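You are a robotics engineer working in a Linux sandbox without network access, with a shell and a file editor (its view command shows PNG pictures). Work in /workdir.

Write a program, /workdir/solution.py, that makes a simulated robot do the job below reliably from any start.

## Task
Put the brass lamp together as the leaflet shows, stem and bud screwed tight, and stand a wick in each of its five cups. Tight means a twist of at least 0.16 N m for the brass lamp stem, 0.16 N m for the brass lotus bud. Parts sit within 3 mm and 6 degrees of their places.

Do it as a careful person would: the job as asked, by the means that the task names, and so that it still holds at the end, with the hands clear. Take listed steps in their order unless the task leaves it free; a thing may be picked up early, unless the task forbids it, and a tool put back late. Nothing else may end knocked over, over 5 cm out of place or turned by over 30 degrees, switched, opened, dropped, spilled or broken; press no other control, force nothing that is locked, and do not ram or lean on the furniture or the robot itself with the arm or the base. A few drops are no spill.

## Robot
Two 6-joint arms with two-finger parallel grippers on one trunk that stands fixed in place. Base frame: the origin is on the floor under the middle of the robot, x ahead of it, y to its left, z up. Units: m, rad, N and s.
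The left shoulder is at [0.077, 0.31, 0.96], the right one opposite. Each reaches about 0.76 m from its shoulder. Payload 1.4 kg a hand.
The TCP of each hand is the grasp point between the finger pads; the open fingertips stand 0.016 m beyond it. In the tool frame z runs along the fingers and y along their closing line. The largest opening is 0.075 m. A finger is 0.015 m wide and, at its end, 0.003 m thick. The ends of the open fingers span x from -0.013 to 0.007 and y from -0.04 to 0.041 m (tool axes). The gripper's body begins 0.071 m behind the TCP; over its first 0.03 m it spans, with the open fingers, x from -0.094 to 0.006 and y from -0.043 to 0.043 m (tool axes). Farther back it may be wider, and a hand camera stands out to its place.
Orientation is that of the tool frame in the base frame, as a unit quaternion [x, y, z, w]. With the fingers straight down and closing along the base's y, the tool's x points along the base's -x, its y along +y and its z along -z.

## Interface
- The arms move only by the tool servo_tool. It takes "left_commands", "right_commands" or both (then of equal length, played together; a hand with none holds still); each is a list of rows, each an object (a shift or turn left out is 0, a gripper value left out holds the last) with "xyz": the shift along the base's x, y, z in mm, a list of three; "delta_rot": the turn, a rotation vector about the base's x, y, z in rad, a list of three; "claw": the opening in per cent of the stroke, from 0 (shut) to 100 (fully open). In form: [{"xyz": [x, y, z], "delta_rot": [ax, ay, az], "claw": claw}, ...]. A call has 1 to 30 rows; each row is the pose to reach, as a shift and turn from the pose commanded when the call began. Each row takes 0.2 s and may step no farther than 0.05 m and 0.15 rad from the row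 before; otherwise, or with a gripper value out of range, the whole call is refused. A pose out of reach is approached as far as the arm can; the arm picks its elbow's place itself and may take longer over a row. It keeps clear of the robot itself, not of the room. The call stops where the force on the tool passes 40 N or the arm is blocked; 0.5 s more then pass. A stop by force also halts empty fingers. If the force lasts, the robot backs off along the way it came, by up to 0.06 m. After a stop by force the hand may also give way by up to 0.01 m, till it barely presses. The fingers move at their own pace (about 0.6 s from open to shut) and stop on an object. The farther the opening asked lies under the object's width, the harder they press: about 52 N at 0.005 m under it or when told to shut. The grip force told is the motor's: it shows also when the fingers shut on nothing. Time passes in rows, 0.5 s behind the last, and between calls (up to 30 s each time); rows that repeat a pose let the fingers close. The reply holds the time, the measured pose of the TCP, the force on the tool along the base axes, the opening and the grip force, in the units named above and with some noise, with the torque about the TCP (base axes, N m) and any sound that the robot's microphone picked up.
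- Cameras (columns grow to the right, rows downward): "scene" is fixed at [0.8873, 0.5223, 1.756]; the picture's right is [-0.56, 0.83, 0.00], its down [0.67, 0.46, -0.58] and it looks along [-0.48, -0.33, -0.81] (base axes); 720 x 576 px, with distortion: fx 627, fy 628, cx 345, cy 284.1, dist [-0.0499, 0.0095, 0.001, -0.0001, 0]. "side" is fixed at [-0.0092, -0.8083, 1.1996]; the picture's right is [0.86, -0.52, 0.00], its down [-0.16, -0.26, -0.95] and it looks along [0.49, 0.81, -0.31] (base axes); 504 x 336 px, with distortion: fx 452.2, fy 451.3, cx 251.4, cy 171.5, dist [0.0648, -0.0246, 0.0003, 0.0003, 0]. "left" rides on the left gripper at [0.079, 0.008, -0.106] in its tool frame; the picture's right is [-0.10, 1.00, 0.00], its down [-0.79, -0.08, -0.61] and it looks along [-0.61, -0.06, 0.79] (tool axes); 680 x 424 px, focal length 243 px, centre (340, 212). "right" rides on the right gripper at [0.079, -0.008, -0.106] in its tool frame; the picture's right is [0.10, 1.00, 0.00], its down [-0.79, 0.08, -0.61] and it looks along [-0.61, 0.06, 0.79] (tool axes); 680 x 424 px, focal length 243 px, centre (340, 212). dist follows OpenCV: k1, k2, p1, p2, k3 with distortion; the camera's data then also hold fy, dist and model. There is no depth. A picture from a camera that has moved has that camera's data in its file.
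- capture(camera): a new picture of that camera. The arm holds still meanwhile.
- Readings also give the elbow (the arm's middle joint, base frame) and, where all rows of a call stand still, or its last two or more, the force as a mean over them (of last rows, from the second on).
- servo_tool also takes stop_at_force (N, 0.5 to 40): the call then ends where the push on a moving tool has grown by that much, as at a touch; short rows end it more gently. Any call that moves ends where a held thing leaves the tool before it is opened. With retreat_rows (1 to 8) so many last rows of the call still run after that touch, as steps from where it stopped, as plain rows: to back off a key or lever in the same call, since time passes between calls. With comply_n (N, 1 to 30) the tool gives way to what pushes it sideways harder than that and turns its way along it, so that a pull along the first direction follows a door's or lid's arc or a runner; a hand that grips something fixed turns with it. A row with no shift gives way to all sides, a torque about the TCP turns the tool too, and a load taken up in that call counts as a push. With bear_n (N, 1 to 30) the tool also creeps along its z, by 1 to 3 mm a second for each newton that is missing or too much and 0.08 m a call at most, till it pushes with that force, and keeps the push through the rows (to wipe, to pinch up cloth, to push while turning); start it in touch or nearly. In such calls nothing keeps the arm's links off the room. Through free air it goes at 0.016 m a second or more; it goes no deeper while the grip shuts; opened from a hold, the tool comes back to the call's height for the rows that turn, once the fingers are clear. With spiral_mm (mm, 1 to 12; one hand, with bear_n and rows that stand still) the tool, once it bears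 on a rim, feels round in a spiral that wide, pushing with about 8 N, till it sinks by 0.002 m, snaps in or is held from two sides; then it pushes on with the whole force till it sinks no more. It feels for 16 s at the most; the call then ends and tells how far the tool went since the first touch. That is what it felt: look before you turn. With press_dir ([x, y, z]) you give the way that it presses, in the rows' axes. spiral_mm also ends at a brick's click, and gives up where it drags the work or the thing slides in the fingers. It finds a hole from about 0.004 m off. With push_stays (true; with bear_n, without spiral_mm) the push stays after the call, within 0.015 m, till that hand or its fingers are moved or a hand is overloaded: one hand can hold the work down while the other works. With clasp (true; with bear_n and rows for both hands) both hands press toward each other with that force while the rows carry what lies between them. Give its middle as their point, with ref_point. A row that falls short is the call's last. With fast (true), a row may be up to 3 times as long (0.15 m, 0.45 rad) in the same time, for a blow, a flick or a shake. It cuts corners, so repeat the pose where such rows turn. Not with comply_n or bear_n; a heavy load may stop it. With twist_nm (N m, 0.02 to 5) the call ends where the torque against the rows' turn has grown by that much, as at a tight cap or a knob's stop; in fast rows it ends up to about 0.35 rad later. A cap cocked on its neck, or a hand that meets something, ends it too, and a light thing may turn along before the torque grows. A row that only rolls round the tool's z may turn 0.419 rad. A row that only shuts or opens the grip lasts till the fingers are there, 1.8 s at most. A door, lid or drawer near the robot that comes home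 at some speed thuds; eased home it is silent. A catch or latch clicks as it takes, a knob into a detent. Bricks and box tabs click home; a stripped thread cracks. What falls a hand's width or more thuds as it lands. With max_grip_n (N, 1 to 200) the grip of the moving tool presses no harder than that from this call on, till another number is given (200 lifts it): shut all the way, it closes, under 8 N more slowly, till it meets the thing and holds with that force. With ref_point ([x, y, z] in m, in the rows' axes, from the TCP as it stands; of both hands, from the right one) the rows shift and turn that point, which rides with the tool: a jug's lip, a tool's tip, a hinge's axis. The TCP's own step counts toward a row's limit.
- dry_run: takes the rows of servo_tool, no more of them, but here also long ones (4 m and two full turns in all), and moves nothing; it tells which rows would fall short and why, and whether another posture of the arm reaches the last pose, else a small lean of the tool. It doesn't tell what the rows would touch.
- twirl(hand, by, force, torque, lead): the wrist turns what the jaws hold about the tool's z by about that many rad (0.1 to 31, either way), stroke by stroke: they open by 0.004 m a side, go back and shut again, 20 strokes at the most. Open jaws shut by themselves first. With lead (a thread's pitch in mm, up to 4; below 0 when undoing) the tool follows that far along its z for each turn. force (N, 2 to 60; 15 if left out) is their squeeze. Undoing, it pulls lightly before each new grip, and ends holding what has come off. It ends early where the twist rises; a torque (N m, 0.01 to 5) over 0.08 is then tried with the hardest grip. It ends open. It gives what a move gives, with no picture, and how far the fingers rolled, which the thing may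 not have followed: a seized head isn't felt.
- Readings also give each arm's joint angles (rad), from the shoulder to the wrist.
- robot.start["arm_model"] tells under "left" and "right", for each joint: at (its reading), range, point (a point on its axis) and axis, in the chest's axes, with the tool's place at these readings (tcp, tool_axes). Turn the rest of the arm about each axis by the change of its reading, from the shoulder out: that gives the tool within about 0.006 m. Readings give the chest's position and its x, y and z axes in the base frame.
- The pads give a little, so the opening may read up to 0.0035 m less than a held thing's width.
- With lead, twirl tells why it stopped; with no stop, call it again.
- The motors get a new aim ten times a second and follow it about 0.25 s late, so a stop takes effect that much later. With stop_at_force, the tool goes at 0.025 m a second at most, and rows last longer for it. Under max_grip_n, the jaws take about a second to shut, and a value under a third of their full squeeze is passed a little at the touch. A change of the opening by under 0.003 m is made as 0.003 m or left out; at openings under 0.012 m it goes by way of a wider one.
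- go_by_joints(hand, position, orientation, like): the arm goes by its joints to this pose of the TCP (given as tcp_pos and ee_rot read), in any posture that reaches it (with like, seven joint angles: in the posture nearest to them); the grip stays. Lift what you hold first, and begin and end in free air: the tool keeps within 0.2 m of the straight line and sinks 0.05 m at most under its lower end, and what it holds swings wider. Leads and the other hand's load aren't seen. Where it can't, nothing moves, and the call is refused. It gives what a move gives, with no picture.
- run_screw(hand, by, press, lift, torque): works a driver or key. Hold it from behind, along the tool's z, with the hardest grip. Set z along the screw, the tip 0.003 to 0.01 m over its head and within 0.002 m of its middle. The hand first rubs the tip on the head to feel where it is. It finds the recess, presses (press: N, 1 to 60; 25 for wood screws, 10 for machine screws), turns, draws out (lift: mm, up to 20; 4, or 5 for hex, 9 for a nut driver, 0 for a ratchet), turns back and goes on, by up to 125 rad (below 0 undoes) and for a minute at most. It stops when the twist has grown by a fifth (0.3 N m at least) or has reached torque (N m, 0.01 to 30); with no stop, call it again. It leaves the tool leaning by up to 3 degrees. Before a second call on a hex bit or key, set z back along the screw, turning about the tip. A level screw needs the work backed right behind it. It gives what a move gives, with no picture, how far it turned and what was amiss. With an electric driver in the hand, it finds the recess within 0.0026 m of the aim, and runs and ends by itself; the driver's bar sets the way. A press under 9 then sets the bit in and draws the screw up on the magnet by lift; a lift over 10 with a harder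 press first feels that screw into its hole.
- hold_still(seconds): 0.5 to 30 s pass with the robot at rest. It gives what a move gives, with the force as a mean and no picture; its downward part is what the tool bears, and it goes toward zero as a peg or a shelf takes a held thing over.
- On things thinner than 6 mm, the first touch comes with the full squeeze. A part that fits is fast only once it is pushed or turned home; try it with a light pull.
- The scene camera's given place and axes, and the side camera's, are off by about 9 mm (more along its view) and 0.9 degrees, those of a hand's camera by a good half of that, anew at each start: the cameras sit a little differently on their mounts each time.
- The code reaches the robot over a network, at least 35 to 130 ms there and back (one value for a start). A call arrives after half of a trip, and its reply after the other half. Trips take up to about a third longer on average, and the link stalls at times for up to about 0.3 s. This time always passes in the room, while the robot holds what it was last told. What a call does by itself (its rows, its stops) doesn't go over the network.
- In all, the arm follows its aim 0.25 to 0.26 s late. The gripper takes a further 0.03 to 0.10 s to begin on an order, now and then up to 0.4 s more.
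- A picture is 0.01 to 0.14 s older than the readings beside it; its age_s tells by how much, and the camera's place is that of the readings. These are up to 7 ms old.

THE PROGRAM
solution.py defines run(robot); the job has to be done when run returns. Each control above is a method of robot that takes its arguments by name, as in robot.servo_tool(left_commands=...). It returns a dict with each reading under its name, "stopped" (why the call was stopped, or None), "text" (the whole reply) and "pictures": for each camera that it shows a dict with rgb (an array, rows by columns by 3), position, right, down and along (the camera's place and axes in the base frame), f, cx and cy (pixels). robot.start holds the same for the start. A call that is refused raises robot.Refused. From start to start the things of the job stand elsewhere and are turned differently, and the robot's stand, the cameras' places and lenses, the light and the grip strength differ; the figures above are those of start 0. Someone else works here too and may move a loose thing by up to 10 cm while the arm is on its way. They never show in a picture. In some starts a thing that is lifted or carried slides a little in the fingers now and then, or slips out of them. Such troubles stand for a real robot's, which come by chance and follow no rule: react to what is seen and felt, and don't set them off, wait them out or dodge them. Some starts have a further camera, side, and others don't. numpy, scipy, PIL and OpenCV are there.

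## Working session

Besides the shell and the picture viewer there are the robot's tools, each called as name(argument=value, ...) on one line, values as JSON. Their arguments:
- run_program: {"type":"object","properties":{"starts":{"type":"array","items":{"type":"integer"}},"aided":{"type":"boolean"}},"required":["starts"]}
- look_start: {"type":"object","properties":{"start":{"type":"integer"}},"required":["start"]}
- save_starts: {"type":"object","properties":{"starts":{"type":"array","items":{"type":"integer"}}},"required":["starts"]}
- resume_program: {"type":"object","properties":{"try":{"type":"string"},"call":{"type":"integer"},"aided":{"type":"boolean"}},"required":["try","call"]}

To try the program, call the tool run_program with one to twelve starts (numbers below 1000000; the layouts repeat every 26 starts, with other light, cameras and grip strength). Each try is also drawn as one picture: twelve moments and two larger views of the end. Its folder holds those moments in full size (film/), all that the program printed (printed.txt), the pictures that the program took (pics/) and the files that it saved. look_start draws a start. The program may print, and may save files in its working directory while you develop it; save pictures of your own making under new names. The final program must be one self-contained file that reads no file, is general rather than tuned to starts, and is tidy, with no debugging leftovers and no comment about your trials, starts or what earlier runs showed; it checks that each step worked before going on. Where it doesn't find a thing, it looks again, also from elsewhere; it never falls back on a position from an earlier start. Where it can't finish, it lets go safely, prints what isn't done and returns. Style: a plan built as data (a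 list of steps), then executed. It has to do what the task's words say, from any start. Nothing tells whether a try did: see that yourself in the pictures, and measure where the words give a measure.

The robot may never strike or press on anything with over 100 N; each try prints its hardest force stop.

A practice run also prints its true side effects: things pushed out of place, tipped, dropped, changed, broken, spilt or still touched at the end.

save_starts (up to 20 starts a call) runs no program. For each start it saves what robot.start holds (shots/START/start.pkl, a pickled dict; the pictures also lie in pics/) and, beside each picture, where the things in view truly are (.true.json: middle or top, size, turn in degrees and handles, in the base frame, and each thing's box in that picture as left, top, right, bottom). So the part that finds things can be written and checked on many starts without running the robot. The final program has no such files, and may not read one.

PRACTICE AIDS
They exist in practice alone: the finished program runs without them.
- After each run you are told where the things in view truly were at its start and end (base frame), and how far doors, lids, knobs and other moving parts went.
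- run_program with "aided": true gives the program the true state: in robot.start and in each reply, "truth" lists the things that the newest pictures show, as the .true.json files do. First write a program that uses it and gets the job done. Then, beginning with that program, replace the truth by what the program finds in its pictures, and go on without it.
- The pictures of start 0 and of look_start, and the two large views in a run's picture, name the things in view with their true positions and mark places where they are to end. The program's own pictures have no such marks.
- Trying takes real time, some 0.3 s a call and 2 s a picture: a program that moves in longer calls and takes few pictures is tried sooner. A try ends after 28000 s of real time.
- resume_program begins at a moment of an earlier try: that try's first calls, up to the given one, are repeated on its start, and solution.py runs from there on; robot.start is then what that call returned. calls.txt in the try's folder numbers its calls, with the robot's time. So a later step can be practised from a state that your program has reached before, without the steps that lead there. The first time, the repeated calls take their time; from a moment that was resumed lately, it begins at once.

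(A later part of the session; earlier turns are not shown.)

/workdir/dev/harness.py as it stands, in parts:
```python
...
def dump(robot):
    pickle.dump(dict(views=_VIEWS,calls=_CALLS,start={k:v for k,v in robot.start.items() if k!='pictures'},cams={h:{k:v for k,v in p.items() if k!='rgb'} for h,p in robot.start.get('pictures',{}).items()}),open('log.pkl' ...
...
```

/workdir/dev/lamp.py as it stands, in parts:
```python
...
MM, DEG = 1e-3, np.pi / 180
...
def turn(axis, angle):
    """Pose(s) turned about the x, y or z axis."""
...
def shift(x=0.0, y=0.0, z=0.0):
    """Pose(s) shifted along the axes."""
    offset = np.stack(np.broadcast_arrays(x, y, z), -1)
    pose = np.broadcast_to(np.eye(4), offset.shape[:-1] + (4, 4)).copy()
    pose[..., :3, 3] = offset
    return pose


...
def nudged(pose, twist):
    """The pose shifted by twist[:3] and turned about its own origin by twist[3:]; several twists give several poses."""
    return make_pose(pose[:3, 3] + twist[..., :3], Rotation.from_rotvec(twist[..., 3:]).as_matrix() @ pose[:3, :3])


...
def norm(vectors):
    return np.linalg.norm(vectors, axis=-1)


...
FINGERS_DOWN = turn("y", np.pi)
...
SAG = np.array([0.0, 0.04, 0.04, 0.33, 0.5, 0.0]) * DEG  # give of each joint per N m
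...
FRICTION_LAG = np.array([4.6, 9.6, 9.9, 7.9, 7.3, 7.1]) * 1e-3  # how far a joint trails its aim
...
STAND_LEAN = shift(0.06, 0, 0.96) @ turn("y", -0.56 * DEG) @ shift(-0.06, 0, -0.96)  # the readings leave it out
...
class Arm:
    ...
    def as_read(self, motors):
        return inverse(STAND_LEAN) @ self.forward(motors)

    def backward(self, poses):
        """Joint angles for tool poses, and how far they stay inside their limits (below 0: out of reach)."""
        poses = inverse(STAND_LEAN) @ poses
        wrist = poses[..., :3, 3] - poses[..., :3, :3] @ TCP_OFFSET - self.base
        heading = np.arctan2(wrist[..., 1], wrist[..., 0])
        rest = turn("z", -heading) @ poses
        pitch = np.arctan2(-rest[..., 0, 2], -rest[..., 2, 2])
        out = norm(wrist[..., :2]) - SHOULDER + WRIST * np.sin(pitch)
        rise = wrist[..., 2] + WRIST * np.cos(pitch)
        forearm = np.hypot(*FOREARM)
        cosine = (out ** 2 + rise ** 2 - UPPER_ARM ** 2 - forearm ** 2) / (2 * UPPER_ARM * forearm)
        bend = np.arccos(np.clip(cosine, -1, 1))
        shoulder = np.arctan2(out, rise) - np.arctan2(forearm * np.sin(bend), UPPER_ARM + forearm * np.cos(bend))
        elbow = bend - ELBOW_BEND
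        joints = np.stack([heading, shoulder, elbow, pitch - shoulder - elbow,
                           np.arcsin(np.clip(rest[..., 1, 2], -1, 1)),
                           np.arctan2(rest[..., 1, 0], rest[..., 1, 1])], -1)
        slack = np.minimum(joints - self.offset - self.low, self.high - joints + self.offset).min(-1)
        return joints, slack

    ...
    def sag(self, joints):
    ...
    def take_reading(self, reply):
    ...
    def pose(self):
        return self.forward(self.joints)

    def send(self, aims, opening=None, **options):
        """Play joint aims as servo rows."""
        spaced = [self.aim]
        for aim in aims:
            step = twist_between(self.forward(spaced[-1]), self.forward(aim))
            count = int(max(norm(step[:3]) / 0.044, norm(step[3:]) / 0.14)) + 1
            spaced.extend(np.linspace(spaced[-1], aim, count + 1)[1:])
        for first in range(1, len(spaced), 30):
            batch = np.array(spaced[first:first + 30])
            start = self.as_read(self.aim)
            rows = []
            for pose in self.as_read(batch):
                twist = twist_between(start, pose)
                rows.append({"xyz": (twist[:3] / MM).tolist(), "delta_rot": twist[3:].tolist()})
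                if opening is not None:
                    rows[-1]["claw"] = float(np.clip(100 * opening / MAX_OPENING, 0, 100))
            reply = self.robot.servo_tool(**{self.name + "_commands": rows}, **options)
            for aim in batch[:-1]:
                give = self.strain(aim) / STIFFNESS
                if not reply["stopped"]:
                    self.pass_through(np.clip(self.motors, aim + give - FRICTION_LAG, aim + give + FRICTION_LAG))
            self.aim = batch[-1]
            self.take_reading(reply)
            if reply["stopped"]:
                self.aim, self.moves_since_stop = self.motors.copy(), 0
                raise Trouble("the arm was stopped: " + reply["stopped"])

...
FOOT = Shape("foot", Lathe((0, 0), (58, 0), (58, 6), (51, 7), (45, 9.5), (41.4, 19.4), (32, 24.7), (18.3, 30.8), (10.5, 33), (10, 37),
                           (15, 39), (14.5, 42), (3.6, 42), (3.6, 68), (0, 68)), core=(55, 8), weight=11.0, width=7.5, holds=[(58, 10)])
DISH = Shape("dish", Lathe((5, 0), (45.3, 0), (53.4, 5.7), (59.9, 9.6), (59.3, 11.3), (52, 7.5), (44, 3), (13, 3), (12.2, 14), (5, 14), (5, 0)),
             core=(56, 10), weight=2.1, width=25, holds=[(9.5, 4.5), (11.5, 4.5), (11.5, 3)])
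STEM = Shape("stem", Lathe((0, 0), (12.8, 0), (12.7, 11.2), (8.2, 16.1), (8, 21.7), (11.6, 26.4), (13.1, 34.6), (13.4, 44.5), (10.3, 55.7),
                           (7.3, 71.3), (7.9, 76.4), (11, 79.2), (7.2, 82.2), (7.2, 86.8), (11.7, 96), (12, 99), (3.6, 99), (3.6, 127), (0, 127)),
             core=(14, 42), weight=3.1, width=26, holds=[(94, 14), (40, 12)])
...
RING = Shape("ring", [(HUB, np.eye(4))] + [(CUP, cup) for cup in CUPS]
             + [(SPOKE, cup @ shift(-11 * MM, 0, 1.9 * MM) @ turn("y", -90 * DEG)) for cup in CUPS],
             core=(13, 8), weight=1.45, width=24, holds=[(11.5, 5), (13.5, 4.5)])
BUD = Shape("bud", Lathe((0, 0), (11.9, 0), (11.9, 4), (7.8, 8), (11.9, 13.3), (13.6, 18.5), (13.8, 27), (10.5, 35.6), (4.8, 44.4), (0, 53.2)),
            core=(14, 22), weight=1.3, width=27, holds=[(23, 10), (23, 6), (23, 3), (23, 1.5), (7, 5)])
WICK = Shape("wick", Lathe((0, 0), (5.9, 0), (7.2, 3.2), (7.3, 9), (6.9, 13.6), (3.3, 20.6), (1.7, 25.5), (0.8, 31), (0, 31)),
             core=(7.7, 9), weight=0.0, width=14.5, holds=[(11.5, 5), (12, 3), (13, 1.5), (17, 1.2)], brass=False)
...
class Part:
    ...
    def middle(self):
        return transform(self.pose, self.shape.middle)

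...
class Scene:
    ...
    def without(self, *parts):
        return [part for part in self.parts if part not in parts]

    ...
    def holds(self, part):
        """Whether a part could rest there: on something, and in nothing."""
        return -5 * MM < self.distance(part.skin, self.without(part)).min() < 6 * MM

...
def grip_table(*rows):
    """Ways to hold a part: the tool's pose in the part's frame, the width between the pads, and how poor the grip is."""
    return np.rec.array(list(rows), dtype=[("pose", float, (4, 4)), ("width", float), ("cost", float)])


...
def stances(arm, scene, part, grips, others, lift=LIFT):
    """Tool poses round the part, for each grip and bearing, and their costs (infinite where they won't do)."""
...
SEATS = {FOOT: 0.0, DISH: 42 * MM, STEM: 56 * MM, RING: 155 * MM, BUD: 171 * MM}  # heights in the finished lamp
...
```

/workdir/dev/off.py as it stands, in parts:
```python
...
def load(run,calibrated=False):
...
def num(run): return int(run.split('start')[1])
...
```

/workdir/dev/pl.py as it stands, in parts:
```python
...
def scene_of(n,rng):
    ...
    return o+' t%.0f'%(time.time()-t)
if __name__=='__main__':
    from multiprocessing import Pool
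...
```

```bash
cd /workdir/dev && cat > t10.py <<'E'
from pl import *
def f(n):
    S=scene_of(n,np.random.default_rng(n));foot=[p for p in S.parts if p.shape is FOOT][0];S.parts=[p for p in S.parts if p.shape in(FOOT,WICK)]
    o='%2d foot %.2f %.2f mat %.2f rL %.2f rR %.2f leaf %.2f'%(n,*foot.middle[:2],S.mat[0,3],norm(foot.middle[:2]-(.06,.3)),norm(foot.middle[:2]-(.06,-.3)),S.fixtures['leaflet'][0,1]+S.mat[1,3]-foot.middle[1])
    for sh in(DISH,STEM,RING,BUD):
        p=Part(sh,foot.pose@shift(z=SEATS[sh]+.004*(sh in(STEM,BUD))));S.parts.append(p)
        if sh in(DISH,RING): continue
        g=grip_table(*[(shift(z=sh.holds[0,0])@turn('y',-l*DEG)@FINGERS_DOWN@shift(z=sh.holds[0,1]-.016),sh.width,0) for l in(0,15,30,45,60)])
        o+=' |'
        for a in A:
            c=np.isfinite(stances(a,S,p,g,S.without(p),0.)[1]);o+=' '+a.name[0].upper()+' '+','.join('%3d'%max(0,10*(max(map(len,''.join('x' if k else ' ' for k in np.r_[r,r]).split()),default=0)-1)) for r in c)
    return o
from multiprocessing import Pool
for o in Pool(2).imap(f,range(26)): print(o)
E
export OMP_NUM_THREADS=1 OPENBLAS_NUM_THREADS=1; python3 t10.py; python3 - <<'E'
import pickle
for r in('8','5','0'):
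    L=pickle.load(open('/workdir/runs/017_start%s/log.pkl'%r,'rb'));last={}
    for k,c in enumerate(L['calls']):
        t=c[2].get('truth')
        if not t: continue
        if isinstance(t,dict): t=t.get('things',t)
        for e in t:
            if e['name'] in('brass lamp stem','brass lotus bud') and e['centre'][2]>.86+.07*('bud' in e['name']) and e['centre'][1]>.15 and e['centre'][2]<.885+.08*('bud' in e['name']) and last.get(e['name'])!=e['centre'][2]:
                last[e['name']]=e['centre'][2];print((k,e['name'][-3:],e['centre'][2]),end=' ')
    print()
print(t[0])
E
```

```text
 0 foot 0.55 0.17 mat 0.68 rL 0.51 rR 0.68 leaf 0.11 | L   0, 10, 70, 70, 70 R   0,  0,  0,  0, 50 | L   0,  0, 70, 70, 70 R   0,  0,  0,  0, 50
 1 foot 0.46 0.23 mat 0.53 rL 0.41 rR 0.66 leaf 0.10 | L 100,120,100, 90, 70 R   0,  0,  0,  0, 70 | L   0,140, 90, 80, 80 R   0,  0,  0,  0, 70
 2 foot 0.43 0.25 mat 0.53 rL 0.37 rR 0.66 leaf 0.09 | L  70,130,110, 90, 80 R   0,  0,  0,  0, 70 | L  20,160, 90, 80, 70 R   0,  0,  0,  0, 60
 3 foot 0.44 0.07 mat 0.58 rL 0.44 rR 0.53 leaf 0.11 | L  30, 90, 80, 80, 60 R   0,  0,110,130,130 | L   0,100, 70, 70, 60 R   0,  0, 90,110,130
 4 foot 0.42 0.22 mat 0.58 rL 0.37 rR 0.63 leaf 0.09 | L  70,130,100, 90, 80 R   0,  0,  0, 50, 90 | L  20,160, 80, 80, 80 R   0,  0,  0, 30, 90
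 5 foot 0.39 0.30 mat 0.53 rL 0.33 rR 0.68 leaf 0.09 | L  80,140,120,100, 90 R   0,  0,  0,  0, 50 | L 150,180,100, 90, 90 R   0,  0,  0,  0, 40
 6 foot 0.53 0.20 mat 0.63 rL 0.48 rR 0.69 leaf 0.09 | L   0, 70, 80, 70, 70 R   0,  0,  0,  0, 50 | L   0,  0, 70, 60, 60 R   0,  0,  0,  0, 40
 7 foot 0.47 0.23 mat 0.58 rL 0.42 rR 0.67 leaf 0.10 | L  20,120,100, 90, 70 R   0,  0,  0,  0, 60 | L   0,120, 80, 80, 80 R   0,  0,  0,  0, 50
 8 foot 0.42 0.18 mat 0.53 rL 0.38 rR 0.60 leaf 0.10 | L 180,120, 90, 80, 60 R   0,  0,  0, 90,110 | L  20,160, 80, 70, 70 R   0,  0,  0, 70,110
 9 foot 0.50 0.10 mat 0.63 rL 0.48 rR 0.59 leaf 0.09 | L   0, 60, 70, 70, 60 R   0,  0,  0, 90,110 | L   0,  0, 50, 60, 50 R   0,  0,  0, 80,110
10 foot 0.42 0.14 mat 0.53 rL 0.39 rR 0.57 leaf 0.09 | L  80,110, 90, 80, 60 R   0,  0, 60,100,120 | L   0,150, 70, 70, 50 R   0,  0,  0,100,120
11 foot 0.47 0.16 mat 0.58 rL 0.44 rR 0.62 leaf 0.09 | L   0,100, 80, 70, 60 R   0,  0,  0, 70,100 | L   0,100, 70, 60, 60 R   0,  0,  0, 50,100
12 foot 0.53 0.13 mat 0.63 rL 0.50 rR 0.64 leaf 0.10 | L   0, 40, 70, 70, 60 R   0,  0,  0, 40, 90 | L   0,  0, 50, 60, 70 R   0,  0,  0,  0, 80
13 foot 0.43 0.12 mat 0.58 rL 0.41 rR 0.56 leaf 0.12 | L  70,130, 90, 80, 80 R   0,  0, 70,110,120 | L   0,130, 90, 80, 70 R   0,  0, 20,100,120
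14 foot 0.53 0.29 mat 0.63 rL 0.47 rR 0.76 leaf 0.09 | L   0, 90, 90, 80, 80 R   0,  0,  0,  0,  0 | L   0, 20, 80, 70, 80 R   0,  0,  0,  0,  0
15 foot 0.56 0.22 mat 0.63 rL 0.50 rR 0.72 leaf 0.09 | L   0, 50, 70, 70, 70 R   0,  0,  0,  0,  0 | L   0,  0, 60, 60, 70 R   0,  0,  0,  0,  0
16 foot 0.39 0.18 mat 0.53 rL 0.36 rR 0.58 leaf 0.10 | L  90,120,100, 80, 70 R   0,  0, 10, 90,110 | L  50,170, 80, 70, 70 R   0,  0,  0, 90,110
17 foot 0.52 0.33 mat 0.58 rL 0.46 rR 0.78 leaf 0.09 | L   0,110,100, 90, 80 R   0,  0,  0,  0,  0 | L   0, 70, 90, 80, 80 R   0,  0,  0,  0,  0
18 foot 0.47 0.11 mat 0.53 rL 0.45 rR 0.57 leaf 0.12 | L  10,110, 80, 80, 70 R   0,  0, 50,110,110 | L   0, 90, 80, 70, 60 R   0,  0,  0, 90,110
19 foot 0.43 0.23 mat 0.53 rL 0.37 rR 0.65 leaf 0.10 | L  90,130,100, 90, 70 R   0,  0,  0, 10, 90 | L  20,160, 90, 80, 80 R   0,  0,  0,  0, 70
20 foot 0.52 0.10 mat 0.58 rL 0.51 rR 0.61 leaf 0.10 | L   0, 30, 60, 60, 50 R   0,  0,  0, 80,100 | L   0,  0, 50, 60, 60 R   0,  0,  0, 60,100
21 foot 0.49 0.17 mat 0.58 rL 0.45 rR 0.63 leaf 0.09 | L   0, 90, 80, 70, 60 R   0,  0,  0, 50, 90 | L   0, 90, 70, 60, 60 R   0,  0,  0, 20, 90
22 foot 0.54 0.14 mat 0.68 rL 0.51 rR 0.65 leaf 0.09 | L   0,  0, 60, 70, 70 R   0,  0,  0, 10, 80 | L   0,  0, 50, 60, 70 R   0,  0,  0,  0, 80
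23 foot 0.39 0.14 mat 0.53 rL 0.36 rR 0.55 leaf 0.09 | L  70,110, 90, 80, 60 R   0,  0, 90,120,130 | L  30,170, 70, 70, 50 R   0,  0, 50,110,120
24 foot 0.46 0.17 mat 0.58 rL 0.42 rR 0.62 leaf 0.12 | L  60,130,100, 80, 80 R   0,  0,  0, 60,100 | L   0,120, 80, 70, 80 R   0,  0,  0, 40,100
25 foot 0.48 0.28 mat 0.53 rL 0.42 rR 0.71 leaf 0.09 | L   0,120,100, 90, 80 R   0,  0,  0,  0,  0 | L   0,130, 90, 80, 70 R   0,  0,  0,  0,  0
(115, 'tem', 0.873) (182, 'tem', 0.872) (214, 'tem', 0.871) (245, 'tem', 0.87) (270, 'tem', 0.869) (368, 'bud', 0.956) (404, 'bud', 0.955) (427, 'bud', 0.954) (451, 'bud', 0.953) (474, 'bud', 0.952) (498, 'bud', 0.951) (522, 'bud', 0.95) (545, 'bud', 0.949) (569, 'bud', 0.948) 
(178, 'tem', 0.874) (185, 'tem', 0.881) (186, 'tem', 0.882) (190, 'tem', 0.873) (228, 'tem', 0.872) (251, 'tem', 0.871) (281, 'tem', 0.87) (304, 'tem', 0.869) (382, 'bud', 0.962) (391, 'bud', 0.956) (417, 'tem', 0.87) (419, 'tem', 0.869) (419, 'bud', 0.955) (441, 'bud', 0.954) (463, 'bud', 0.953) (485, 'bud', 0.952) (486, 'bud', 0.953) (493, 'bud', 0.952) (535, 'bud', 0.951) (558, 'bud', 0.95) (570, 'tem', 0.87) (571, 'tem', 0.869) (580, 'bud', 0.949) (592, 'tem', 0.87) (593, 'tem', 0.869) (602, 'bud', 0.948) 
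(90, 'tem', 0.882) (95, 'tem', 0.873) (156, 'tem', 0.872) (186, 'tem', 0.871) (236, 'tem', 0.87) (283, 'tem', 0.869) (442, 'bud', 0.96) (575, 'bud', 0.961) (581, 'bud', 0.96) (583, 'bud', 0.959) (584, 'bud', 0.96) (589, 'bud', 0.956) (616, 'bud', 0.963) (625, 'bud', 0.959) (626, 'bud', 0.956) 
{'name': 'brass lamp foot', 'centre': [0.531, 0.202, 0.784], 'size': [0.116, 0.116, 0.068], 'yaw': -159.0, 'tilt': 0, 'foot_top_z': [0.75, 0.818]}
```

```bash
cd /workdir/dev && cat > fric2.py <<'E'
from off import *
def replay(run):
    L,arms,V=load(run);cmd={h:a.as_read(a.motors) for h,a in arms.items()};out=[];stopped={h:False for h in arms};shut={h:False for h in arms}
    for k,(n,kw,r) in enumerate(L['calls']):
        if n!='servo_tool': continue
        h='left' if 'left_commands' in kw else 'right';a=arms[h];rows=kw[h+'_commands']
        P=nudged(cmd[h],np.array([np.r_[np.array(x['xyz'])*MM,x['delta_rot']] for x in rows]));before=a.motors.copy();a0=a.backward(STAND_LEAN@cmd[h])[0]
        aims=a.backward(STAND_LEAN@P)[0];cmd[h]=P[-1];a.take_reading(r)
        if 'claw' in rows[-1]: shut[h]=rows[-1]['claw']==0
        if r['stopped'] or 'out of reach' in r['text']: stopped[h]=True
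        if not stopped[h] and not shut[h] and len(rows)>2 and len(rows)<30: out.append(dict(k=k,h=h,aims=np.r_[[a0],aims],before=before,after=a.motors.copy(),tau=a.sag(a.motors)/np.maximum(SAG,1e-9),run=run))
    return out
if __name__=='__main__':
    D=sum((replay('017_start%d'%n) for n in(8,0,5)),[]);pickle.dump(D,open('fric2.pkl','wb'));print(len(D))
    for j in range(6):
        R=[]
        for d in D:
            q=d['aims'][:,j];v=q[-2]-q[-3];s=np.sign(v)
            if abs(v)<2e-4: continue
            # travel since the last reversal
            i=len(q)-2
            while i>0 and (q[i]-q[i-1])*s>0: i-=1
            R.append((abs(v)*1e3,abs(q[-2]-q[i])*1e3,(q[-1]-d['after'][j])*s*1e3,s,num(d['run']),d['h']=='left',d['tau'][j],len(q)-2-i))
        R=np.array(R);print('j%d'%(j+1),'nominal',FRICTION_LAG[j]*1e3);far=R[:,1]>45
        for lo,hi in((1.5,3),(3,6),(6,10),(10,16),(16,30),(30,200)):
            m=far&(R[:,0]>=lo)&(R[:,0]<hi)
            print('   v %4.1f-%3d'%(lo,hi),*['%s n%3d %5.1f+-%.1f'%('+-'[s<0],(m&(R[:,3]==s)).sum(),R[m&(R[:,3]==s),2].mean(),R[m&(R[:,3]==s),2].std()) if (m&(R[:,3]==s)).sum()>2 else ' '*17 for s in(1,-1)],sep='   ')
        print('   per arm',[ '%d%s %.1f+-%.1f'%(n,'RL'[l],R[m,2].mean(),R[m,2].std()) for n in(8,0,5) for l in(0,1) for m in[far&(R[:,0]>1.5)&(R[:,0]<16)&(R[:,4]==n)&(R[:,5]==l)] if m.sum()>3])
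E
python3 fric2.py
```

```text
346
j1 nominal 4.6
   v  1.5-  3   + n 12   5.4+-1.5   - n 13   4.3+-1.6
   v  3.0-  6   + n 29   5.4+-1.3   - n 27   5.1+-1.7
   v  6.0- 10   + n 14   5.6+-1.9   - n 16   4.6+-1.3
   v 10.0- 16   + n 11   5.4+-0.8   - n 14   5.1+-1.2
   v 16.0- 30   + n 16   4.9+-1.8   - n 21   4.8+-1.8
   v 30.0-200   + n 25   5.5+-3.1   - n  8   3.2+-1.6
   per arm ['8R 4.3+-1.3', '8L 4.8+-1.5', '0R 5.6+-0.9', '0L 4.8+-2.0', '5R 6.3+-1.9', '5L 4.4+-2.0']
j2 nominal 9.6
   v  1.5-  3   + n 12  13.8+-3.8   - n 19  14.0+-3.8
   v  3.0-  6   + n 22  14.0+-3.4   - n 21  13.0+-4.9
   v  6.0- 10   + n 65  13.2+-3.5   - n 16  13.3+-5.7
   v 10.0- 16   + n 36  14.8+-3.9   - n 11  15.1+-3.1
   v 16.0- 30   + n 27  14.2+-4.7   - n 19  17.3+-3.3
   v 30.0-200   + n 41  17.1+-5.9   - n 12   9.0+-3.7
   per arm ['8R 10.8+-4.6', '8L 12.6+-3.3', '0R 16.0+-3.7', '0L 13.1+-4.7', '5R 11.6+-3.5', '5L 14.1+-3.3']
j3 nominal 9.9
   v  1.5-  3   + n  8   6.2+-2.8   - n  3  15.9+-1.4
   v  3.0-  6   + n 30   7.6+-4.7   - n 14   9.6+-5.2
   v  6.0- 10   + n 17   9.5+-8.3   - n 10  13.6+-5.4
   v 10.0- 16   + n 13   8.6+-3.5   - n 50   9.9+-5.5
   v 16.0- 30   + n 24   8.8+-3.9   - n 43  12.7+-6.3
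   v 30.0-200   + n 24   7.7+-3.5   - n 45  13.5+-7.3
   per arm ['8R 7.3+-3.7', '8L 9.5+-6.1', '0R 10.2+-6.4', '0L 9.8+-4.9', '5L 8.7+-4.8']
j4 nominal 7.9
   v  1.5-  3   + n 10   8.5+-3.9   - n  9   8.3+-5.2
   v  3.0-  6   + n 14   5.0+-5.2   - n 15   8.4+-4.8
   v  6.0- 10   + n 13   7.1+-4.4   - n 20  10.2+-5.5
   v 10.0- 16   + n 35   9.1+-4.9   - n 41   9.5+-8.0
   v 16.0- 30   + n 70   5.5+-5.8   - n 31   9.3+-5.2
   v 30.0-200   + n 28  10.5+-6.9   - n 10  10.5+-5.1
   per arm ['8R 8.5+-5.5', '8L 9.2+-9.0', '0R 8.4+-5.1', '0L 8.8+-4.3', '5R 12.4+-5.3', '5L 7.4+-2.8']
j5 nominal 7.3
   v  1.5-  3   + n 11   6.6+-2.0   - n  4   7.6+-1.1
   v  3.0-  6   + n  9   9.4+-2.0   - n 19   9.2+-2.3
   v  6.0- 10   + n  7   7.0+-2.6   - n 13   8.8+-3.2
   v 10.0- 16   + n 43   7.7+-2.8   - n 26   8.7+-2.9
   v 16.0- 30   + n 27   9.4+-2.7   - n 16   7.9+-2.8
   v 30.0-200   + n 18   8.2+-3.3   - n 26   9.6+-2.9
   per arm ['8R 6.5+-2.3', '8L 8.8+-2.3', '0R 9.0+-2.6', '0L 7.3+-3.2', '5R 6.4+-2.8', '5L 7.9+-3.0']
j6 nominal 7.1
   v  1.5-  3   + n 12   5.8+-2.4   - n 13   5.3+-1.7
   v  3.0-  6   + n 14   5.7+-2.4   - n 13   8.0+-3.0
   v  6.0- 10   + n 14   8.3+-2.4   - n 10   6.3+-3.2
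   v 10.0- 16   + n 14   7.6+-1.7   - n 16   6.4+-3.5
   v 16.0- 30   + n 13   7.1+-2.4   - n 11   6.9+-2.1
   v 30.0-200   + n 44   7.0+-3.1   - n 56   7.1+-2.5
   per arm ['8R 5.4+-2.1', '8L 6.7+-2.9', '0R 7.6+-3.0', '0L 6.1+-1.8', '5L 5.2+-2.9']
```

```bash
cd /workdir && wc -l dev/src/*.py && cat dev/src/00_head.py dev/src/10_arm.py
```

```text
  107 dev/src/00_head.py
  200 dev/src/10_arm.py
  137 dev/src/20_view.py
  159 dev/src/30_calibration.py
  192 dev/src/40_shapes.py
  202 dev/src/50_scene.py
  165 dev/src/60_planning.py
   79 dev/src/65_paths.py
  469 dev/src/70_job.py
 1710 total
"""Assemble the five-wick brass lamp: foot, dish, stem, ring, bud and five wicks.

The arms' readings are some millimetres and degrees off, so each hand first calibrates
itself against the counter with its own camera.  Parts are then found by fitting their
outlines in pictures, looked at again before each grip and in the hand before each
placing, and every step is checked.  Poses are 4x4 matrices in the base frame; units are
m, rad and N.
"""
from contextlib import suppress
from copy import copy
from dataclasses import dataclass
from functools import cache, cached_property
from itertools import combinations

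import cv2
import numpy as np
from scipy import linalg, ndimage
from scipy.sparse.csgraph import shortest_path
from scipy.spatial.transform import Rotation

MM, DEG = 1e-3, np.pi / 180
UP = np.array([0.0, 0.0, 1.0])
TABLE, MAT, BOARD = 0.750, 0.756, 0.764  # heights of the counter, the mat and the parts board


class Trouble(Exception):
    """Something did not work out; the step may be tried afresh."""


def note(*words):
    """Hook for tracing."""


# ---------------------------------------------------------------- geometry

def turn(axis, angle):
    """Pose(s) turned about the x, y or z axis."""
    angle = np.asarray(angle, float)
    i, j = {"x": (1, 2), "y": (2, 0), "z": (0, 1)}[axis]
    pose = np.broadcast_to(np.eye(4), angle.shape + (4, 4)).copy()
    pose[..., i, i] = pose[..., j, j] = np.cos(angle)
    pose[..., j, i], pose[..., i, j] = np.sin(angle), -np.sin(angle)
    return pose


def shift(x=0.0, y=0.0, z=0.0):
    """Pose(s) shifted along the axes."""
    offset = np.stack(np.broadcast_arrays(x, y, z), -1)
    pose = np.broadcast_to(np.eye(4), offset.shape[:-1] + (4, 4)).copy()
    pose[..., :3, 3] = offset
    return pose


def make_pose(position, rotation):
    pose = shift(*np.transpose(position))
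    pose[..., :3, :3] = rotation
    return pose


def inverse(pose):
    return np.linalg.inv(pose)


def transform(pose, points):
    return points @ np.swapaxes(pose[..., :3, :3], -1, -2) + (pose[..., None, :3, 3] if pose.ndim > 2 else pose[:3, 3])


def nudged(pose, twist):
    """The pose shifted by twist[:3] and turned about its own origin by twist[3:]; several twists give several poses."""
    return make_pose(pose[:3, 3] + twist[..., :3], Rotation.from_rotvec(twist[..., 3:]).as_matrix() @ pose[:3, :3])


def twist_between(start, end):
    return np.r_[end[:3, 3] - start[:3, 3], Rotation.from_matrix(end[:3, :3] @ start[:3, :3].T).as_rotvec()]


def straight(start, end, step=25 * MM, turn_step=0.1):
    """Poses along the straight line from start (left out) to end."""
    twist = twist_between(start, end)
    count = int(max(norm(twist[:3]) / step, norm(twist[3:]) / turn_step)) + 1
    return nudged(start, np.linspace(0, twist, count + 1)[1:])


def norm(vectors):
    return np.linalg.norm(vectors, axis=-1)


def unit(vectors):
    return vectors / np.maximum(norm(vectors), 1e-12)[..., None]


def grid(low, high, step):
    return np.stack(np.meshgrid(*(np.arange(a, b + 1e-6, step) for a, b in zip(low, high)), indexing="ij"), -1)


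def along(position, axis):
    """A pose at this position whose z runs along the axis."""
    axis = unit(np.asarray(axis, float))
    return shift(*position) @ turn("z", np.arctan2(axis[1], axis[0])) @ turn("y", np.arccos(np.clip(axis[2], -1, 1)))


FINGERS_DOWN = turn("y", np.pi)


def tool_pose(x, y, z, yaw=0.0, pitch=0.0, roll=0.0):
    """Fingers down, leaning by pitch toward the heading yaw, rolled about their own line."""
    return shift(x, y, z) @ turn("z", yaw) @ turn("y", -np.asarray(pitch)) @ FINGERS_DOWN @ turn("z", roll)


# ---------------------------------------------------------------- arms

SHOULDER, UPPER_ARM, FOREARM, WRIST = 0.02, 0.264, (0.245, 0.06), 0.074
TCP_OFFSET = np.array([0.044, 0.0, 0.1663])
ELBOW_BEND = np.arctan2(*FOREARM)
JOINT_ZERO = np.array([0, 0, 1, 1, 1, 0]) * np.pi / 2
JOINT_AXES = [2, 1, 1, 1, 0, 2]
LINK_MASSES = np.array([0.0, 1.2, 1.0, 0.45, 0.4, 0.7])
SAG = np.array([0.0, 0.04, 0.04, 0.33, 0.5, 0.0]) * DEG  # give of each joint per N m
PLAY = np.array([0.15, 0.02, 0.03, 0.03, 0.04, 0.03]) * DEG  # half the backlash
FRICTION_LAG = np.array([4.6, 9.6, 9.9, 7.9, 7.3, 7.1]) * 1e-3  # how far a joint trails its aim
STIFFNESS = np.array([80.0, 80.0, 80.0, 10.0, 10.0, 10.0])  # N m / rad
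STAND_LEAN = shift(0.06, 0, 0.96) @ turn("y", -0.56 * DEG) @ shift(-0.06, 0, -0.96)  # the readings leave it out
MAX_OPENING = 0.075


class Arm:
    """One arm: its kinematics, its calibration, and moves given in true poses."""

    def __init__(self, robot, name):
        self.robot, self.name = robot, name
        self.side = 1 if name == "left" else -1
        self.base = np.array([0.06, 0.3 * self.side, 0.96])
        self.signs = np.array([-self.side, 1, 1, 1, self.side, -self.side])
        model = robot.start["arm_model"][name]
        limits = (np.delete(model["range"], 2, 0) - JOINT_ZERO[:, None]) * self.signs[:, None]
        self.low, self.high = limits.min(1), limits.max(1)
        self.low[2] = 0.15 - ELBOW_BEND
        self.offset, self.play, self.motors = np.zeros(6), np.zeros(6), None
        self.burden, self.burden_point = np.zeros(6), np.zeros(3)  # the wrench on the hand, and where in the tool frame
        self.held = None  # the part in the hand, with its pose in the tool frame
        self.take_reading(robot.start)
        self.aim, self.moves_since_stop = self.motors.copy(), 50
        camera = self.picture = robot.start["pictures"][name]
        axes = Rotation.from_matrix(np.array([camera["right"], camera["down"], camera["along"]]).T)
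        self.mount = inverse(self.as_read(self.motors)) @ make_pose(camera["position"], axes.as_matrix())

    def frames(self, joints):
        """The frames of the six links and of the tool."""
        a = np.moveaxis(joints, -1, 0)
        links = [STAND_LEAN @ shift(*self.base) @ turn("z", a[0]), shift(SHOULDER) @ turn("y", a[1]),
                 shift(z=UPPER_ARM) @ turn("y", a[2]), shift(FOREARM[0], 0, FOREARM[1]) @ turn("y", a[3]),
                 shift(z=-WRIST) @ turn("x", a[4]), FINGERS_DOWN @ turn("z", a[5]), shift(*TCP_OFFSET)]
        for i in range(1, 7):
            links[i] = links[i - 1] @ links[i]
        return links

    def forward(self, joints):
        return self.frames(joints)[-1]

    def as_read(self, motors):
        return inverse(STAND_LEAN) @ self.forward(motors)

    def backward(self, poses):
        """Joint angles for tool poses, and how far they stay inside their limits (below 0: out of reach)."""
        poses = inverse(STAND_LEAN) @ poses
        wrist = poses[..., :3, 3] - poses[..., :3, :3] @ TCP_OFFSET - self.base
        heading = np.arctan2(wrist[..., 1], wrist[..., 0])
        rest = turn("z", -heading) @ poses
        pitch = np.arctan2(-rest[..., 0, 2], -rest[..., 2, 2])
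        out = norm(wrist[..., :2]) - SHOULDER + WRIST * np.sin(pitch)
        rise = wrist[..., 2] + WRIST * np.cos(pitch)
        forearm = np.hypot(*FOREARM)
        cosine = (out ** 2 + rise ** 2 - UPPER_ARM ** 2 - forearm ** 2) / (2 * UPPER_ARM * forearm)
        bend = np.arccos(np.clip(cosine, -1, 1))
        shoulder = np.arctan2(out, rise) - np.arctan2(forearm * np.sin(bend), UPPER_ARM + forearm * np.cos(bend))
        elbow = bend - ELBOW_BEND
        joints = np.stack([heading, shoulder, elbow, pitch - shoulder - elbow,
                           np.arcsin(np.clip(rest[..., 1, 2], -1, 1)),
                           np.arctan2(rest[..., 1, 0], rest[..., 1, 1])], -1)
        slack = np.minimum(joints - self.offset - self.low, self.high - joints + self.offset).min(-1)
        return joints, slack

    def jacobian(self, joints, point=None):
        """Shift of a point on the hand (the TCP if none is given) and turn of the hand, per joint."""
        frames = self.frames(joints)
        point = frames[-1][:3, 3] if point is None else point
        axes = np.array([frame[:3, k] for frame, k in zip(frames, JOINT_AXES)])
        pivots = np.array([frame[:3, 3] for frame in frames[:6]])
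        return np.vstack([np.cross(axes, point - pivots).T, axes.T])

    def sag(self, joints):
        frames = self.frames(joints)
        pivots = np.array([frame[:3, 3] for frame in frames[:6]])
        centres = [pivots[0], pivots[1:3].mean(0), pivots[2:4].mean(0), pivots[4], pivots[4] + 0.035 * frames[5][:3, 2],
                   transform(frames[6], np.array([-0.04, 0, -0.09]))]
        weights = -9.8 * LINK_MASSES[:, None] * UP
        return SAG * (self.strain(joints) + [np.cross(centres[j:] - pivots[j], weights[j:]).sum(0) @ frames[j][:3, JOINT_AXES[j]]
                                             for j in range(6)])

    def strain(self, joints):
        """The torques that the burden puts on the joints."""
        return self.burden @ self.jacobian(joints, transform(self.forward(joints), self.burden_point))

    def take_reading(self, reply):
        motors = (np.delete(reply[self.name + "_joint angles"], 2) - JOINT_ZERO) * self.signs
        slope = self.jacobian(motors)[:3]
        miss = reply[self.name + "_tcp_pos"] - self.as_read(motors)[:3, 3]
        motors += slope.T @ np.linalg.solve(slope @ slope.T + 0.01 * np.eye(3), miss)
        if self.motors is not None:
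            self.pass_through(motors)
        self.motors = motors
        self.width = reply[self.name + "_grip_width"]
        self.force = np.array(reply[self.name + "_ft_force"])
        self.moment = np.array(reply[self.name + "_moment"])

    def pass_through(self, motors):
        """Follow the backlash while the motors go to these angles."""
        self.play = np.clip(self.play - (motors - self.motors), -PLAY, PLAY)
        self.motors = motors

    @property
    def joints(self):
        return self.motors + self.offset + self.sag(self.motors) + self.play

    @property
    def pose(self):
        return self.forward(self.joints)

    def send(self, aims, opening=None, **options):
        """Play joint aims as servo rows."""
        spaced = [self.aim]
        for aim in aims:
            step = twist_between(self.forward(spaced[-1]), self.forward(aim))
            count = int(max(norm(step[:3]) / 0.044, norm(step[3:]) / 0.14)) + 1
            spaced.extend(np.linspace(spaced[-1], aim, count + 1)[1:])
        for first in range(1, len(spaced), 30):
            batch = np.array(spaced[first:first + 30])
            start = self.as_read(self.aim)
            rows = []
            for pose in self.as_read(batch):
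                twist = twist_between(start, pose)
                rows.append({"xyz": (twist[:3] / MM).tolist(), "delta_rot": twist[3:].tolist()})
                if opening is not None:
                    rows[-1]["claw"] = float(np.clip(100 * opening / MAX_OPENING, 0, 100))
            reply = self.robot.servo_tool(**{self.name + "_commands": rows}, **options)
            for aim in batch[:-1]:
                give = self.strain(aim) / STIFFNESS
                if not reply["stopped"]:
                    self.pass_through(np.clip(self.motors, aim + give - FRICTION_LAG, aim + give + FRICTION_LAG))
            self.aim = batch[-1]
            self.take_reading(reply)
            if reply["stopped"]:
                self.aim, self.moves_since_stop = self.motors.copy(), 0
                raise Trouble("the arm was stopped: " + reply["stopped"])

    def trim(self, way):
        """A stop leaves the commanded pose a little unsure; learn it from where a free move has ended."""
        self.moves_since_stop += 1
        surplus = self.motors - self.aim - self.strain(self.joints) / STIFFNESS + np.sign(way) * FRICTION_LAG
        self.aim = self.aim + (abs(way) > 0.05) * np.clip(surplus, -0.02, 0.02) / self.moves_since_stop

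    def aims_for(self, path):
        """Motor aims that take the links through these true joint angles in spite of friction and play."""
        aims, before = [], self.joints
        for joints in path:
            way = np.clip((joints - before) / 1.5e-3, -1, 1)
            aims.append(joints - self.offset - self.sag(joints) - self.strain(joints) / STIFFNESS + way * (FRICTION_LAG + PLAY) - (1 - abs(way)) * self.play)
            before = joints
        return aims

    def run(self, path, opening=None):
        """Move through these true joint angles."""
        aims = self.aims_for(path)
        self.send(aims + aims[-1:], opening)

    def follow(self, poses):
        path, slack = self.backward(np.asarray(poses))
        if slack.min() < -0.02:
            raise Trouble("a pose is out of reach")
        self.run(path)

    def approach(self, goal, back, tolerance=0.8 * MM):
        """Come straight onto the goal from this far back, again if need be; gives the pose that had to be asked for."""
        asked = goal
        for share in (1, 0.3, 0.3):
            start = shift(*share * back) @ asked
            self.follow([*straight(self.pose, start, 10 * MM), *straight(start, asked, 4 * MM)])
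            miss = twist_between(self.pose, goal)
            note("approach", (miss * 1e3).round(1))
            if norm(miss[:3]) > 9 * MM:
                raise Trouble("the hand is blocked")
            asked = nudged(asked, miss)
            if norm(miss[:3]) < tolerance:
                break
        return asked

    def grip(self, opening, force=200):
        self.send([self.aim], opening, max_grip_n=force)

    def bear(self, weight):
        """Brace the arm, where it is, for this downward force on the hand."""
        self.burden = np.r_[-weight * UP, 0, 0, 0]
        self.send([self.motors - self.strain(self.joints) / STIFFNESS])

    def look(self):
        self.picture = self.robot.capture(camera=self.name)["pictures"][self.name]
        return View(self, self.picture)
```

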